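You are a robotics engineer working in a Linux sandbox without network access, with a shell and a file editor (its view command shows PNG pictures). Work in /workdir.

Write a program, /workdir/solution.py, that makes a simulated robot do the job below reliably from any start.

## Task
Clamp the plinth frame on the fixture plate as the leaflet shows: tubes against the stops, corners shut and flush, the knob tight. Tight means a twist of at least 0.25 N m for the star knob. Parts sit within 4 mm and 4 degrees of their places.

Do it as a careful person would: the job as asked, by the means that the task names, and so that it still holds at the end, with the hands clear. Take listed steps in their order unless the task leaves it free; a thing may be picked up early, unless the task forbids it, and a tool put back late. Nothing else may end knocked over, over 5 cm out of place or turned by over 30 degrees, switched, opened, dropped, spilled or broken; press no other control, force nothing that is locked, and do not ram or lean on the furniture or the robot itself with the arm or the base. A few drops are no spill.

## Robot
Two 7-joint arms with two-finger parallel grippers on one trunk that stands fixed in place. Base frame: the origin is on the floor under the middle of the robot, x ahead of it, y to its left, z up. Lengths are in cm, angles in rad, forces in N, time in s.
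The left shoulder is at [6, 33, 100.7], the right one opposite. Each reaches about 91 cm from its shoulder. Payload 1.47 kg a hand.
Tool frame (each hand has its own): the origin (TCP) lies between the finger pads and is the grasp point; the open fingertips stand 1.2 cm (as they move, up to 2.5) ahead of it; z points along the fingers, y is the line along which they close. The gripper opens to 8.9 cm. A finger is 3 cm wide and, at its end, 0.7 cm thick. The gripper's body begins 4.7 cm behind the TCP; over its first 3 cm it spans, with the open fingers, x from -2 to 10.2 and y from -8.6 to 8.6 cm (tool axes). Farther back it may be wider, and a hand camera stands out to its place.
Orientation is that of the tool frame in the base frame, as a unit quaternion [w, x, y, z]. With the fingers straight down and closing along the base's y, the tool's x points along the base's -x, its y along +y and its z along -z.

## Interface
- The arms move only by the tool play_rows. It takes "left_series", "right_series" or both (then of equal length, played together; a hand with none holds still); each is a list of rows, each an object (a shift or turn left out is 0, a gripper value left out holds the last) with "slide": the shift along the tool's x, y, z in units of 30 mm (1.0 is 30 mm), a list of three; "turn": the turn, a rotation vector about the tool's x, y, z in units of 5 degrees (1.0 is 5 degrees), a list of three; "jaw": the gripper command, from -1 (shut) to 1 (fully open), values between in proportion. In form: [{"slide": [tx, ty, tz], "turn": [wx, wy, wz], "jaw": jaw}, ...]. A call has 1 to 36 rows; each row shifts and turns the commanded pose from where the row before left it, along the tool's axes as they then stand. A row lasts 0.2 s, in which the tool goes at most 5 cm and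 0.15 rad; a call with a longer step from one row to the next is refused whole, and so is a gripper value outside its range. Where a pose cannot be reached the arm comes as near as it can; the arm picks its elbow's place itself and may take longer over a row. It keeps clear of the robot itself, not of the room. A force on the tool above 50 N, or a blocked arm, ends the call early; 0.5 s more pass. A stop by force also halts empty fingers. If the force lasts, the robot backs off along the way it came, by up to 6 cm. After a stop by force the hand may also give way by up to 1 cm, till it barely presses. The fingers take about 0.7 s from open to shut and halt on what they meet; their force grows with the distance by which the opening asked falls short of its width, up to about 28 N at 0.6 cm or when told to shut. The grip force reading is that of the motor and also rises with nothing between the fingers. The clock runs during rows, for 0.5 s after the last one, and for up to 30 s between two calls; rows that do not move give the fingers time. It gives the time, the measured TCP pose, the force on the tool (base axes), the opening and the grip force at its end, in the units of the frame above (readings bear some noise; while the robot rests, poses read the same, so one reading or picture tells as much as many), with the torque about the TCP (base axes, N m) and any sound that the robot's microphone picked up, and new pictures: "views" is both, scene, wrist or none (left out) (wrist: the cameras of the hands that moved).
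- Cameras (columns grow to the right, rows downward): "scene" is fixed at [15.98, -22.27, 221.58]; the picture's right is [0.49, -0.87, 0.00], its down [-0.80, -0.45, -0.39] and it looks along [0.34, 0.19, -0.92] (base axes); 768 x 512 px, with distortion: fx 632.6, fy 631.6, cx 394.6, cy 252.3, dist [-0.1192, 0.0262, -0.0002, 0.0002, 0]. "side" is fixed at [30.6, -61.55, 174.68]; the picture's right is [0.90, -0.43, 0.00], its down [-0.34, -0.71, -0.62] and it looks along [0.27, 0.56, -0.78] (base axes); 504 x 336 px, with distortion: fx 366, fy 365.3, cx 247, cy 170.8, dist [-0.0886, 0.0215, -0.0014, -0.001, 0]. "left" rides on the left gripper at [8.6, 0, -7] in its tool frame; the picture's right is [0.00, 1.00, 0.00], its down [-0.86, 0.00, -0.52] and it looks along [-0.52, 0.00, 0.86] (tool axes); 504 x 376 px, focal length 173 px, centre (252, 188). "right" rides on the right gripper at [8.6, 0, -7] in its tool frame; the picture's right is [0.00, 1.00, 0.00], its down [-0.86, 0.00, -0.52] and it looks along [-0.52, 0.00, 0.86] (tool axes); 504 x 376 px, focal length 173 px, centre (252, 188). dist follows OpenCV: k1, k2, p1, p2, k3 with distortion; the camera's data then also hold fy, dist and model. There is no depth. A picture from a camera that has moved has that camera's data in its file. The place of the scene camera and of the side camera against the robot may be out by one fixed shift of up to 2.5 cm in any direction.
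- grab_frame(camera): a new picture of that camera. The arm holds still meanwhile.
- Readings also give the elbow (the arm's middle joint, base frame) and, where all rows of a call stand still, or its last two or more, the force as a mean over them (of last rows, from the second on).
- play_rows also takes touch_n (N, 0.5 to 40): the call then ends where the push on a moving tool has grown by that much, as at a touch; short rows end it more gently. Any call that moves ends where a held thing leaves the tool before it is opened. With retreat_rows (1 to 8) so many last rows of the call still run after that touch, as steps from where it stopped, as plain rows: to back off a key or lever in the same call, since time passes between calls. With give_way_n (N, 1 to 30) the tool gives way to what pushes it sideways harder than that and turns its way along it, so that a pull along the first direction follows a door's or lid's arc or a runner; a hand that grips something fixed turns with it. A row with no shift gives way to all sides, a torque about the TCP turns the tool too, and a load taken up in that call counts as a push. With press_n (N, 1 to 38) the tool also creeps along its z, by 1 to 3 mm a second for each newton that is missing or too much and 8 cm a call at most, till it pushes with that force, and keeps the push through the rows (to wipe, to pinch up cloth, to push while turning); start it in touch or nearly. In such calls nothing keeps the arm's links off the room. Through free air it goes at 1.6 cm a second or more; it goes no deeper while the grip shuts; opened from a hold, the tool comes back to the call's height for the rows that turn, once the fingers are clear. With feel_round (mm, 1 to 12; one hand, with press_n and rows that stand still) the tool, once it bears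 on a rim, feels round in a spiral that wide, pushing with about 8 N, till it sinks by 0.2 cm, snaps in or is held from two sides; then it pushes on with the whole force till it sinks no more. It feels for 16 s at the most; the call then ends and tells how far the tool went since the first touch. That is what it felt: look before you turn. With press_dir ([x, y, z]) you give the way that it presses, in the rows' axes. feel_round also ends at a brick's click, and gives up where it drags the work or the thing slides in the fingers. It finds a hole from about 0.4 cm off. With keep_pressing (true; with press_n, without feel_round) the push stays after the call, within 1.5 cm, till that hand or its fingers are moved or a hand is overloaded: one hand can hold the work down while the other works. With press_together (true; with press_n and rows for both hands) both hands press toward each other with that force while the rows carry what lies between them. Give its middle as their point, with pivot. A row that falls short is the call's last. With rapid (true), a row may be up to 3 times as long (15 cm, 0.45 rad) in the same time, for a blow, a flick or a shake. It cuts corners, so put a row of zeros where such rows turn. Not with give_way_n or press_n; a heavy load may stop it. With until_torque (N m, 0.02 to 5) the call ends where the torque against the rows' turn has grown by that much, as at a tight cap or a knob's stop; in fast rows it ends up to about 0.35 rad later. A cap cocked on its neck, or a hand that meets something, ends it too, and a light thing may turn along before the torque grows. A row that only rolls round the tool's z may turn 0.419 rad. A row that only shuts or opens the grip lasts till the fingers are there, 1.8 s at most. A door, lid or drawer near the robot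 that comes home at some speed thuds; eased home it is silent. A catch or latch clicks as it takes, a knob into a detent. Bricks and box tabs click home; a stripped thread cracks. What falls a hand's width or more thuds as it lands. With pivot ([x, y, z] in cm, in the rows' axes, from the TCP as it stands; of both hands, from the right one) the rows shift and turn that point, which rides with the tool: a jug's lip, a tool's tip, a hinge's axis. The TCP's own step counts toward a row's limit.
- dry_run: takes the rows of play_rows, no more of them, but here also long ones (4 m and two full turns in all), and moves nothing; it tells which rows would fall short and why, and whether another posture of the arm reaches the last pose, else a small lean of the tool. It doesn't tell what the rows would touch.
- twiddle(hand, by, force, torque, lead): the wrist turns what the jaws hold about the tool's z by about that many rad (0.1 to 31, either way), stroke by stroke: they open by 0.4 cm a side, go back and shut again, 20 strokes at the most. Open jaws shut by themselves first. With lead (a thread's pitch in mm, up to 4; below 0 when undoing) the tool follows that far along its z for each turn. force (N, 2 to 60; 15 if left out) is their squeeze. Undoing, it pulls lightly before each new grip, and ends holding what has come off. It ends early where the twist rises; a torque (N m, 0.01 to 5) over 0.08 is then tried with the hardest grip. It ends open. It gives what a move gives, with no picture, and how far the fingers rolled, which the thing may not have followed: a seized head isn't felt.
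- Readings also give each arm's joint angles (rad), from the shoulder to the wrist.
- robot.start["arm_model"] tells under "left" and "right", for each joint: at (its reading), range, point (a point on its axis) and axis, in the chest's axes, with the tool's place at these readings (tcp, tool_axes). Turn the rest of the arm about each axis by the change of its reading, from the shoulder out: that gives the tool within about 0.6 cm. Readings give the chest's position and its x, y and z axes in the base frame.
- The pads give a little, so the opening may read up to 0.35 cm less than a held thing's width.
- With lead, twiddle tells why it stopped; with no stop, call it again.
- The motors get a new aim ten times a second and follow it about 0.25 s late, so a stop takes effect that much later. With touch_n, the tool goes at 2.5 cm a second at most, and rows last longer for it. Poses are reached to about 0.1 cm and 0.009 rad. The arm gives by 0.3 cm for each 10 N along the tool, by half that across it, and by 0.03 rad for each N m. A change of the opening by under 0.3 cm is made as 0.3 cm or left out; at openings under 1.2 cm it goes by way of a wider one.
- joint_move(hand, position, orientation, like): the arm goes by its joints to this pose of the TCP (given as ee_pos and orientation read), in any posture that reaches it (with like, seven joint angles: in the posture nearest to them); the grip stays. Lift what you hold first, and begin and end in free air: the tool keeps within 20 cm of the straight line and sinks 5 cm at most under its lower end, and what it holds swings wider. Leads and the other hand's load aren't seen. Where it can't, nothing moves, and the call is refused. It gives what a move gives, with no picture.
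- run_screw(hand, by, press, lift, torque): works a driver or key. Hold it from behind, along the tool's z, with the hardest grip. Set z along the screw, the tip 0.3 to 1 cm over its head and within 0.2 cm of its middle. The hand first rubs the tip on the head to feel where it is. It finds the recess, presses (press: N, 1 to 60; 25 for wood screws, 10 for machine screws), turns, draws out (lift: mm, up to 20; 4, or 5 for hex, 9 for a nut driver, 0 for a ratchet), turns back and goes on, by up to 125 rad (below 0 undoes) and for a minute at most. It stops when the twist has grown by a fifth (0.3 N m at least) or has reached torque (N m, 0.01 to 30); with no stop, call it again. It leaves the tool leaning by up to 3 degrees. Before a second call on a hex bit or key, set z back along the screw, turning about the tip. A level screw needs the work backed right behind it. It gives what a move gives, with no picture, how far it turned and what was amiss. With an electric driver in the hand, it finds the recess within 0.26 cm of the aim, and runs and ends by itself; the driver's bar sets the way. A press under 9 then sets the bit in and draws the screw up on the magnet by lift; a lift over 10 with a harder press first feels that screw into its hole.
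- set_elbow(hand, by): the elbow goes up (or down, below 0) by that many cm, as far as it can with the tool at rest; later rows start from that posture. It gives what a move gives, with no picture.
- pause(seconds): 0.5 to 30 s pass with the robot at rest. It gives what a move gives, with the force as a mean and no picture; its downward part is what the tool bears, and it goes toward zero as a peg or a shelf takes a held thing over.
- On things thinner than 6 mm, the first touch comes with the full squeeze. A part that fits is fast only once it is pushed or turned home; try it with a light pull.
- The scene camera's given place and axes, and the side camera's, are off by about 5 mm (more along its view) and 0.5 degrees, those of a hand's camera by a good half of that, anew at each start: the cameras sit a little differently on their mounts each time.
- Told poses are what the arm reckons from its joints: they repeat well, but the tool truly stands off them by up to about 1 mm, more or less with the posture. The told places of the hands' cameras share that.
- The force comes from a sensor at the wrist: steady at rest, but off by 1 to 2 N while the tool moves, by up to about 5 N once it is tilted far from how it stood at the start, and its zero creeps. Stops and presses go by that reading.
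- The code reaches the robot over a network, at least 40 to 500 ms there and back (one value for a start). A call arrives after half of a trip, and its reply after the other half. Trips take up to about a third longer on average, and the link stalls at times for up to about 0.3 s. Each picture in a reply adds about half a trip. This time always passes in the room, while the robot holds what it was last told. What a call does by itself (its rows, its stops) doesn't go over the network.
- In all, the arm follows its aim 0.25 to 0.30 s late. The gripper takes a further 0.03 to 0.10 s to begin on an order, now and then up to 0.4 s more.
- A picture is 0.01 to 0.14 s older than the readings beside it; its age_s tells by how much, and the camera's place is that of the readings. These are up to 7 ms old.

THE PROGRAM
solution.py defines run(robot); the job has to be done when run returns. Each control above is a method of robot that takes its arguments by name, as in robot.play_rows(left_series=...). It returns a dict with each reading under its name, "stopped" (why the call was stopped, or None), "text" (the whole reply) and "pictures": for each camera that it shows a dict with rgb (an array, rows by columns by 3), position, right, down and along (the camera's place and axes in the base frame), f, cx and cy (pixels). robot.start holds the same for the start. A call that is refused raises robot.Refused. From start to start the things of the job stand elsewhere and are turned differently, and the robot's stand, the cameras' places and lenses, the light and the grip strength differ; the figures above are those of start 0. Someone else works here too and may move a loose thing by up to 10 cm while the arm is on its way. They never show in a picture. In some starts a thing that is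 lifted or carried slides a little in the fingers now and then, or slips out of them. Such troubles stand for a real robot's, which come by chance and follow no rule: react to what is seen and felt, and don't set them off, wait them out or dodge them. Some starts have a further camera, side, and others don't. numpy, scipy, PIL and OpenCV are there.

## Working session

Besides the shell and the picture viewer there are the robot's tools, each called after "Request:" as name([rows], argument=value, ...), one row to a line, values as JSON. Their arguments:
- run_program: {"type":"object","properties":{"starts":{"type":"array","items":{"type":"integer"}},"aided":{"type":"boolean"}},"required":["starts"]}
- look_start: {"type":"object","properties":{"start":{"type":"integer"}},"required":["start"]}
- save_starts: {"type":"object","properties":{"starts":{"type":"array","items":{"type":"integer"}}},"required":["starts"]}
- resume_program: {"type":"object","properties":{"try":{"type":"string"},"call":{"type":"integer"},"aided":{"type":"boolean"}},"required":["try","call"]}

Start 0 reads:
time_s: 0.0
left_ee_pos: [44.0, 22.52, 101.7]
left_orientation: [0.0, 0.0, 1.0, 0.0]
left_force: [0.0, 0.0, 0.0]
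left_moment: [0.0, 0.0, 0.0]
left_grip_width: 8.87
left_finger_force: 0.1
left_joint angles: [1.316, -0.478, -0.878, 2.171, -0.375, 1.309, -2.543]
left_elbow: [7.29, 44.2, 128.31]
right_ee_pos: [34.83, -60.78, 105.5]
right_orientation: [0.0, 0.0, 1.0, -0.001]
right_force: [0.0, 0.0, 0.0]
right_moment: [0.0, 0.0, 0.0]
right_grip_width: 8.87
right_finger_force: 0.0
right_joint angles: [-0.929, -0.271, 0.141, 2.065, 0.038, 1.344, 2.34]
right_elbow: [4.9, -30.32, 130.3]
chest position: [0.0, 0.01, 100.69]
chest axes: [[1.0, -0.0002, 0.0], [0.0002, 1.0, 0.0], [0.0, 0.0, 1.0]]
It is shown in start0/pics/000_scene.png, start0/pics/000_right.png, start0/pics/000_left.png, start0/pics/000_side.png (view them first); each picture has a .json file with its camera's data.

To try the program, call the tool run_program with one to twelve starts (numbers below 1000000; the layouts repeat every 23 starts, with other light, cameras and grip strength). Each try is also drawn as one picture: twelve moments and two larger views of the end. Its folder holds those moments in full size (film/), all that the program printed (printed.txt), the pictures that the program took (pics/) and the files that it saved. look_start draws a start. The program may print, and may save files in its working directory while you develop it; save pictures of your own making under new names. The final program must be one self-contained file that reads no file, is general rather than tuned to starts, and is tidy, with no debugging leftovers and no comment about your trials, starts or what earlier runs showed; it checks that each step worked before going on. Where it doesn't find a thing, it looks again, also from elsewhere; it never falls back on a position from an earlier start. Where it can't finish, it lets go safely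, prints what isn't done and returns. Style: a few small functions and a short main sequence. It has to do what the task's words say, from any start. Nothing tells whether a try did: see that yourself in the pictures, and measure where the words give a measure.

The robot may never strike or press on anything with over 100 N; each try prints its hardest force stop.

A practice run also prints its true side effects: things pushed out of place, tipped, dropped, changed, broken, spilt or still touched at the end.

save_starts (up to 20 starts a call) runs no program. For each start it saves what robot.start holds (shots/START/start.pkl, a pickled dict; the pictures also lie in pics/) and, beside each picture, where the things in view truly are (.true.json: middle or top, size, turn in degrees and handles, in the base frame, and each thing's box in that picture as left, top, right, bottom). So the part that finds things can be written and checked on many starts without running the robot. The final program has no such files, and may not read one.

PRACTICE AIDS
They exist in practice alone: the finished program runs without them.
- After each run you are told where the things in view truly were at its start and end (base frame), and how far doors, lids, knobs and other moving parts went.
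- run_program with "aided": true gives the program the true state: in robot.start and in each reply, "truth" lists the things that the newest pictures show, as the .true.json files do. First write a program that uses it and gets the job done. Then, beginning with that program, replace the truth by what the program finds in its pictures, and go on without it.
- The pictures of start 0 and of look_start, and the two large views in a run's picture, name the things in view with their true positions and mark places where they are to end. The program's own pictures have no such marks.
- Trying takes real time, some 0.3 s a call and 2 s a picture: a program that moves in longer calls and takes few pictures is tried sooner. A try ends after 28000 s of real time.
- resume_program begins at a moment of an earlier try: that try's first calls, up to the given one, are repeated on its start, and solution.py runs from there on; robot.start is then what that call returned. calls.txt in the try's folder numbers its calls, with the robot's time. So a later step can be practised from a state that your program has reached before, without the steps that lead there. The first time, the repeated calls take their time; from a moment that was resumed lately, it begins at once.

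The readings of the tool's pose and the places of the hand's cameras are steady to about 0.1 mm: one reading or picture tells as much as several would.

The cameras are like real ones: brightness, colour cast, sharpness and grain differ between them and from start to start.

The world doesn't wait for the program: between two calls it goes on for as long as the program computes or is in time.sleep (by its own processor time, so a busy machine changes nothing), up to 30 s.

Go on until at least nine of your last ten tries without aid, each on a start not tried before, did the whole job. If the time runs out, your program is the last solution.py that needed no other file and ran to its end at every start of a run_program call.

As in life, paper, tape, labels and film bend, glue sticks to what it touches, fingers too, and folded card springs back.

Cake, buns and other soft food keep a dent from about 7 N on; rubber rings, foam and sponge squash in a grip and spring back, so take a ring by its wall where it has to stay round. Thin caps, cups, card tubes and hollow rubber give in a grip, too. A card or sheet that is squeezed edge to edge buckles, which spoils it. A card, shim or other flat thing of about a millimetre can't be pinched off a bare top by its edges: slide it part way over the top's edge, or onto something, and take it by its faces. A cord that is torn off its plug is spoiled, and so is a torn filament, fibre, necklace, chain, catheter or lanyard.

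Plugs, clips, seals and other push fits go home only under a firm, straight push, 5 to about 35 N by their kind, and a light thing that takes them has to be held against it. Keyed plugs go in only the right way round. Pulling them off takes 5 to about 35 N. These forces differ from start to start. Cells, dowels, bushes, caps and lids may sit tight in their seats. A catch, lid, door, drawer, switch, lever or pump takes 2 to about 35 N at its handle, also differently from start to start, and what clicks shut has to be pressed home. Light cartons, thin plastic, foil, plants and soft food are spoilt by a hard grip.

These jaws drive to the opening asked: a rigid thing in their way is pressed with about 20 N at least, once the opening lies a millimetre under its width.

```bash
cd /workdir && ls -laR . | head -50 && cat start0/pics/*.json
```

```text
.:
total 16
drwxr-xr-x  4 agent agent 4096 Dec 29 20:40 .
drwxr-xr-x 22 root  root  4096 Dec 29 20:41 ..
drwxr-xr-x  2 agent agent 4096 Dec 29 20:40 pics
drwxr-xr-x  3 agent agent 4096 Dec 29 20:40 start0

./pics:
total 8
drwxr-xr-x 2 agent agent 4096 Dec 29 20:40 .
drwxr-xr-x 4 agent agent 4096 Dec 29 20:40 ..

./start0:
total 12
drwxr-xr-x 3 agent agent 4096 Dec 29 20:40 .
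drwxr-xr-x 4 agent agent 4096 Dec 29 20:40 ..
drwxr-xr-x 2 agent agent 4096 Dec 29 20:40 pics

./start0/pics:
total 1272
drwxr-xr-x 2 agent agent   4096 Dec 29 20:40 .
drwxr-xr-x 3 agent agent   4096 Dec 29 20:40 ..
-rw-r--r-- 1 agent agent    195 Jan  1  1970 000_left.json
-rw-r--r-- 1 agent agent 276717 Jan  1  1970 000_left.png
-rw-r--r-- 1 agent agent    194 Jan  1  1970 000_right.json
-rw-r--r-- 1 agent agent 254488 Jan  1  1970 000_right.png
-rw-r--r-- 1 agent agent    275 Jan  1  1970 000_scene.json
-rw-r--r-- 1 agent agent 481880 Jan  1  1970 000_scene.png
-rw-r--r-- 1 agent agent    274 Jan  1  1970 000_side.json
-rw-r--r-- 1 agent agent 255095 Jan  1  1970 000_side.png
{"position": [35.29, 22.44, 108.71], "right": [0.0016, 1.0, -0.0009], "down": [0.8559, -0.0008, 0.5171], "along": [0.5171, -0.0016, -0.8559], "f": 173.1, "cx": 252.0, "cy": 188.0, "age_s": 0.039}{"position": [26.26, -60.82, 112.4], "right": [0.0007, 1.0, -0.0018], "down": [0.8557, 0.0003, 0.5174], "along": [0.5174, -0.0019, -0.8557], "f": 173.1, "cx": 252.0, "cy": 188.0, "age_s": 0.032}{"position": [15.98, -22.27, 221.58], "right": [0.4908, -0.8713, 0.0], "down": [-0.804, -0.4528, -0.3854], "along": [0.3358, 0.1891, -0.9228], "f": 632.6, "cx": 394.6, "cy": 252.3, "fy": 631.6, "dist": [-0.1192, 0.0262, -0.0002, 0.0002, 0], "model": "radial", "age_s": 0.042}{"position": [30.6, -61.55, 174.68], "right": [0.9032, -0.4292, 0.0], "down": [-0.3354, -0.7058, -0.624], "along": [0.2678, 0.5636, -0.7814], "f": 366.0, "cx": 247.0, "cy": 170.8, "fy": 365.3, "dist": [-0.0886, 0.0215, -0.0014, -0.001, 0], "model": "radial", "age_s": 0.043}
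```

View /workdir/start0/pics/000_scene.png

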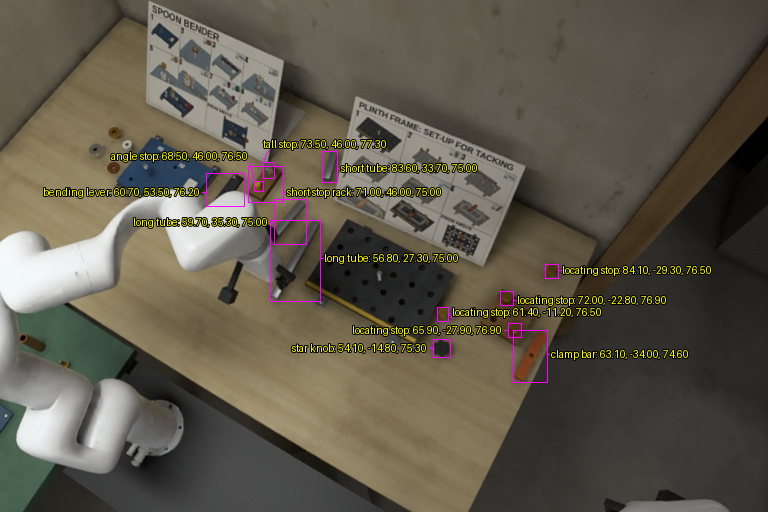

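View /workdir/start0/pics/000_side.png

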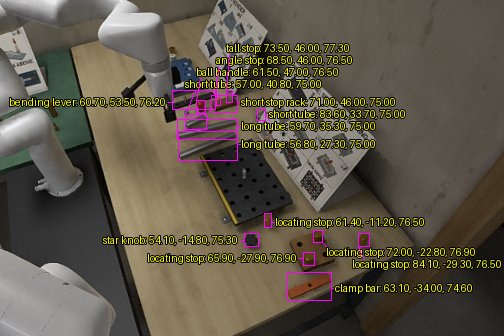

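View /workdir/start0/pics/000_left.png

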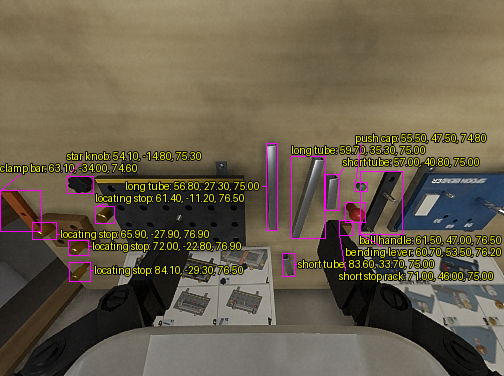

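View /workdir/start0/pics/000_right.png

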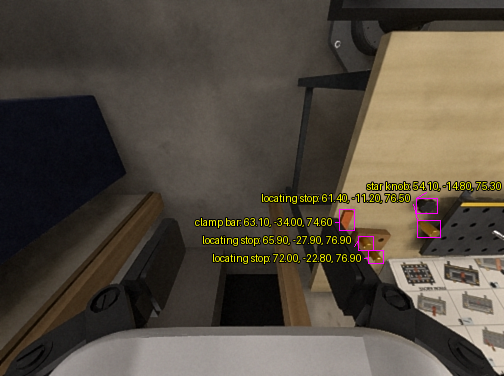

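Request:
save_starts(starts=[0,1,2,3,4,5,6,7,8,9,10,11,12,13,14,15,16,17,18,19])

```text
shots/0: start.pkl, pics/000_scene.true.json, pics/000_right.true.json, pics/000_left.true.json, pics/000_side.true.json
shots/1: start.pkl, pics/000_scene.true.json, pics/000_right.true.json, pics/000_left.true.json, pics/000_side.true.json
shots/2: start.pkl, pics/000_scene.true.json, pics/000_right.true.json, pics/000_left.true.json, pics/000_side.true.json
shots/3: start.pkl, pics/000_scene.true.json, pics/000_right.true.json, pics/000_left.true.json, pics/000_side.true.json
shots/4: start.pkl, pics/000_scene.true.json, pics/000_right.true.json, pics/000_left.true.json, pics/000_side.true.json
shots/5: start.pkl, pics/000_scene.true.json, pics/000_right.true.json, pics/000_left.true.json, pics/000_side.true.json
shots/6: start.pkl, pics/000_scene.true.json, pics/000_right.true.json, pics/000_left.true.json, pics/000_side.true.json
shots/7: start.pkl, pics/000_scene.true.json, pics/000_right.true.json, pics/000_left.true.json, pics/000_side.true.json
shots/8: start.pkl, pics/000_scene.true.json, pics/000_right.true.json, pics/000_left.true.json, pics/000_side.true.json
shots/9: start.pkl, pics/000_scene.true.json, pics/000_right.true.json, pics/000_left.true.json, pics/000_side.true.json
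shots/10: start.pkl, pics/000_scene.true.json, pics/000_right.true.json, pics/000_left.true.json, pics/000_side.true.json
shots/11: start.pkl, pics/000_scene.true.json, pics/000_right.true.json, pics/000_left.true.json, pics/000_side.true.json
shots/12: start.pkl, pics/000_scene.true.json, pics/000_right.true.json, pics/000_left.true.json, pics/000_side.true.json
shots/13: start.pkl, pics/000_scene.true.json, pics/000_right.true.json, pics/000_left.true.json, pics/000_side.true.json
shots/14: start.pkl, pics/000_scene.true.json, pics/000_right.true.json, pics/000_left.true.json, pics/000_side.true.json
shots/15: start.pkl, pics/000_scene.true.json, pics/000_right.true.json, pics/000_left.true.json, pics/000_side.true.json
shots/16: start.pkl, pics/000_scene.true.json, pics/000_right.true.json, pics/000_left.true.json, pics/000_side.true.json
shots/17: start.pkl, pics/000_scene.true.json, pics/000_right.true.json, pics/000_left.true.json, pics/000_side.true.json
shots/18: start.pkl, pics/000_scene.true.json, pics/000_right.true.json, pics/000_left.true.json, pics/000_side.true.json
shots/19: start.pkl, pics/000_scene.true.json, pics/000_right.true.json, pics/000_left.true.json, pics/000_side.true.json
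```

```bash
cd /workdir && ls -R shots | head -40; nproc; free -g; python3 -c "import cv2, scipy, numpy, PIL, sys; print(cv2.__version__, scipy.__version__, numpy.__version__, PIL.__version__, sys.version)"; pip list 2>/dev/null
```

```text
shots:
0
1
10
11
12
13
14
15
16
17
18
19
2
3
4
5
6
7
8
9

shots/0:
pics
start.pkl

shots/0/pics:
000_left.json
000_left.png
000_left.true.json
000_right.json
000_right.png
000_right.true.json
000_scene.json
000_scene.png
000_scene.true.json
000_side.json
000_side.png
000_side.true.json

2
               total        used        free      shared  buff/cache   available
Mem:               3           0           3           0           0           3
Swap:              0           0           0
4.12.0 1.16.1 2.3.5 12.3.0 3.13.15 (main, Aug  5 2026, 12:25:43) [GCC 15.3.0]
```

```bash
cd /workdir && cat shots/0/pics/000_scene.true.json; echo; python3 -c "
import pickle
d=pickle.load(open('shots/0/start.pkl','rb'))
for k,v in d.items():
    if k=='pictures':
        for c,p in v.items(): print(c,{a:(b if a!='rgb' else b.shape) for a,b in p.items()})
    else: print(k,':',v)
"
```

```text
{"time_s": 0.0, "things": [{"name": "locating stop", "centre": [61.4, -11.2, 76.5], "size": [2.5, 2.5, 5.0], "yaw": 46.0, "tilt": 0, "foot_top_z": [74.0, 79.0], "box": [437, 307, 448, 321]}, {"name": "locating stop", "centre": [72.0, -22.8, 76.9], "size": [2.5, 2.5, 5.0], "yaw": -95.0, "tilt": 0, "foot_top_z": [74.4, 79.4], "box": [500, 291, 513, 305]}, {"name": "locating stop", "centre": [65.9, -27.9, 76.9], "size": [2.5, 2.5, 5.0], "yaw": -95.0, "tilt": 0, "foot_top_z": [74.4, 79.4], "box": [508, 323, 521, 337]}, {"name": "locating stop", "centre": [84.1, -29.3, 76.5], "size": [2.5, 2.5, 5.0], "yaw": 5.0, "tilt": 0, "foot_top_z": [74.0, 79.0], "box":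 [545, 264, 558, 278]}, {"name": "long tube", "centre": [56.8, 27.3, 75.0], "size": [22.4, 2.0, 2.0], "yaw": 5.0, "tilt": 0, "foot_top_z": [74.0, 76.0], "box": [270, 220, 320, 301]}, {"name": "short tube", "centre": [57.0, 40.8, 75.0], "size": [8.3, 2.0, 2.0], "yaw": -171.0, "tilt": 0, "foot_top_z": [74.0, 76.0]}, {"name": "short tube", "centre": [83.6, 33.7, 75.0], "size": [8.3, 2.0, 2.0], "yaw": -162.0, "tilt": 0, "foot_top_z": [74.0, 76.0], "box": [322, 151, 337, 182]}, {"name": "long tube", "centre": [59.7, 35.3, 75.0], "size": [22.4, 2.0, 2.0], "yaw": -5.0, "tilt": 0, "foot_top_z": [74.0, 76.0], "box": [274, 199, 306, 244]}, {"name": "clamp bar", "centre": [63.1, -34.0, 74.6], "size": [2.5, 12.8, 1.2], "yaw": 88.0, "tilt": 0, "foot_top_z": [74.0, 75.2], "box": [513, 330, 547, 382]}, {"name": "star knob", "centre": [54.1, -14.8, 75.3], "size": [4.2, 3.8, 2.7], "yaw": 35.0, "tilt": 0, "foot_top_z": [74.0, 76.7], "box": [433, 339, 450, 357]}, {"name": "push cap", "centre": [55.5, 47.5, 74.8], "size": [1.8, 1.8, 1.6], "yaw": -90.0, "tilt": 0, "foot_top_z": [74.0, 75.6]}, {"name": "ball handle", "centre": [61.5, 47.0, 76.5], "size": [3.3, 3.3, 5.0], "yaw": -90.0, "tilt": 0, "foot_top_z": [74.0, 79.0]}, {"name": "angle stop", "centre": [68.5, 46.0, 76.5], "size": [1.6, 1.6, 4.2], "yaw": -90.0, "tilt": 0, "foot_top_z": [74.4, 78.6], "box": [254, 181, 263, 191]}, {"name": "bending lever", "centre": [60.7, 53.5, 76.2], "size": [17.7, 3.0, 4.4], "yaw": 0.0, "tilt": 0, "foot_top_z": [74.0, 78.4], "box": [206, 173, 244, 206]}, {"name": "tall stop", "centre": [73.5, 46.0, 77.3], "size": [2.4, 2.4, 5.8], "yaw": -90.0, "tilt": 0, "foot_top_z": [74.4, 80.2], "box": [263, 162, 274, 178]}, {"name": "short stop rack", "centre": [71.0, 46.0, 75.0], "size": [4.4, 9.4, 2.0], "yaw": -90.0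, "tilt": 0, "foot_top_z": [74.0, 76.0], "box": [248, 166, 283, 202]}]}
stopped : None
text : time_s: 0.0
left_ee_pos: [44.0, 22.52, 101.7]
left_orientation: [0.0, 0.0, 1.0, 0.0]
left_force: [0.0, 0.0, 0.0]
left_moment: [0.0, 0.0, 0.0]
left_grip_width: 8.87
left_finger_force: 0.1
left_joint angles: [1.316, -0.478, -0.878, 2.171, -0.375, 1.309, -2.543]
left_elbow: [7.29, 44.2, 128.31]
right_ee_pos: [34.83, -60.78, 105.5]
right_orientation: [0.0, 0.0, 1.0, -0.001]
right_force: [0.0, 0.0, 0.0]
right_moment: [0.0, 0.0, 0.0]
right_grip_width: 8.87
right_finger_force: 0.0
right_joint angles: [-0.929, -0.271, 0.141, 2.065, 0.038, 1.344, 2.34]
right_elbow: [4.9, -30.32, 130.3]
chest position: [0.0, 0.01, 100.69]
chest axes: [[1.0, -0.0002, 0.0], [0.0002, 1.0, 0.0], [0.0, 0.0, 1.0]]
time_s : 0.0
left_ee_pos : [44.0, 22.52, 101.7]
left_orientation : [0.0, 0.0, 1.0, 0.0]
left_force : [0.0, 0.0, 0.0]
left_moment : [0.0, 0.0, 0.0]
left_grip_width : 8.87
left_finger_force : 0.1
left_joint angles : [1.316, -0.478, -0.878, 2.171, -0.375, 1.309, -2.543]
left_elbow : [7.29, 44.2, 128.31]
right_ee_pos : [34.83, -60.78, 105.5]
right_orientation : [0.0, 0.0, 1.0, -0.001]
right_force : [0.0, 0.0, 0.0]
right_moment : [0.0, 0.0, 0.0]
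right_grip_width : 8.87
right_finger_force : 0.0
right_joint angles : [-0.929, -0.271, 0.141, 2.065, 0.038, 1.344, 2.34]
right_elbow : [4.9, -30.32, 130.3]
chest position : [0.0, 0.01, 100.69]
chest axes : [[1.0, -0.0002, 0.0], [0.0002, 1.0, 0.0], [0.0, 0.0, 1.0]]
scene {'position': array([ 15.98, -22.27, 221.58]), 'right': array([ 0.4908, -0.8713,  0.    ]), 'down': array([-0.804 , -0.4528, -0.3854]), 'along': array([ 0.3358,  0.1891, -0.9228]), 'f': 632.6, 'cx': 394.6, 'cy': 252.3, 'fy': 631.6, 'dist': array([-0.1192,  0.0262, -0.0002,  0.0002,  0.    ]), 'model': 'radial', 'age_s': 0.042, 'rgb': (512, 768, 3)}
right {'position': array([ 26.26, -60.82, 112.4 ]), 'right': array([ 7.0e-04,  1.0e+00, -1.8e-03]), 'down': array([8.557e-01, 3.000e-04, 5.174e-01]), 'along': array([ 0.5174, -0.0019, -0.8557]), 'f': 173.1, 'cx': 252.0, 'cy': 188.0, 'age_s': 0.032, 'rgb': (376, 504, 3)}
left {'position': array([ 35.29,  22.44, 108.71]), 'right': array([ 1.6e-03,  1.0e+00, -9.0e-04]), 'down': array([ 8.559e-01, -8.000e-04,  5.171e-01]), 'along': array([ 0.5171, -0.0016, -0.8559]), 'f': 173.1, 'cx': 252.0, 'cy': 188.0, 'age_s': 0.039, 'rgb': (376, 504, 3)}
side {'position': array([ 30.6 , -61.55, 174.68]), 'right': array([ 0.9032, -0.4292,  0.    ]), 'down': array([-0.3354, -0.7058, -0.624 ]), 'along': array([ 0.2678,  0.5636, -0.7814]), 'f': 366.0, 'cx': 247.0, 'cy': 170.8, 'fy': 365.3, 'dist': array([-0.0886,  0.0215, -0.0014, -0.001 ,  0.    ]), 'model': 'radial', 'age_s': 0.043, 'rgb': (336, 504, 3)}
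arm_model : {'left': {'at': [1.31668, -0.47874, -0.87773, 2.17154, -0.37594, 1.30882, -2.54225], 'range': [[-3.05433, 3.05433], [-2.02458, 2.05949], [-3.05433, 3.05433], [-0.05236, 3.15905], [-3.05433, 3.05433], [-1.65806, 3.10669], [-3.05433, 3.05433]], 'point': [[6.0, 33.0, 0.0], [6.0, 33.0, 0.0], [2.61, 46.06, 26.01], [7.27, 44.2, 27.55], [37.72, 26.82, 25.64], [37.72, 26.82, 25.64], [43.99, 22.53, 15.95]], 'axis': [[0.0, 0.0, -1.0], [0.9679, 0.2513, 0.0], [0.1158, -0.4459, -0.8876], [0.4467, 0.8215, -0.3544], [-0.7973, 0.5453, 0.259], [0.5646, 0.8254, 0.0002], [-0.0002, -0.0001, 1.0]], 'slides': [False, False, False, False, False, False, False], 'tcp': [44.0, 22.53, 0.97], 'tool_axes': [[-1.0, 0.0006, -0.0002], [0.0006, 1.0, 0.0001], [0.0002, 0.0001, -1.0]]}, 'right': {'at': [-0.92834, -0.27018, 0.14137, 2.06542, 0.03822, 1.34321, 2.34084], 'range': [[-3.05433, 3.05433], [-2.02458, 2.05949], [-3.05433, 3.05433], [-0.05236, 3.15905], [-3.05433, 3.05433], [-1.65806, 3.10669], [-3.05433, 3.05433]], 'point': [[6.0, -33.0, 0.0], [6.0, -33.0, 0.0], [1.31, -26.74, 28.24], [4.91, -30.3, 29.62], [29.57, -55.3, 29.47], [29.57, -55.3, 29.47], [34.86, -60.77, 19.78]], 'axis': [[0.0, 0.0, 1.0], [0.8006, 0.5991, 0.0], [-0.16, 0.2138, 0.9637], [0.7113, 0.7019, -0.0376], [0.6783, -0.6995, -0.2248], [0.7178, 0.6962, -0.0004], [0.0004, -0.0009, -1.0]], 'slides': [False, False, False, False, False, False, False], 'tcp': [34.87, -60.78, 4.8], 'tool_axes': [[-1.0, 0.0, -0.0004], [0.0, 1.0, -0.0009], [0.0004, -0.0009, -1.0]]}}
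```

Request:
save_starts(starts=[20,21,22])

```text
shots/20: start.pkl, pics/000_scene.true.json, pics/000_right.true.json, pics/000_left.true.json, pics/000_side.true.json
shots/21: start.pkl, pics/000_scene.true.json, pics/000_right.true.json, pics/000_left.true.json, pics/000_side.true.json
shots/22: start.pkl, pics/000_scene.true.json, pics/000_right.true.json, pics/000_left.true.json, pics/000_side.true.json
```

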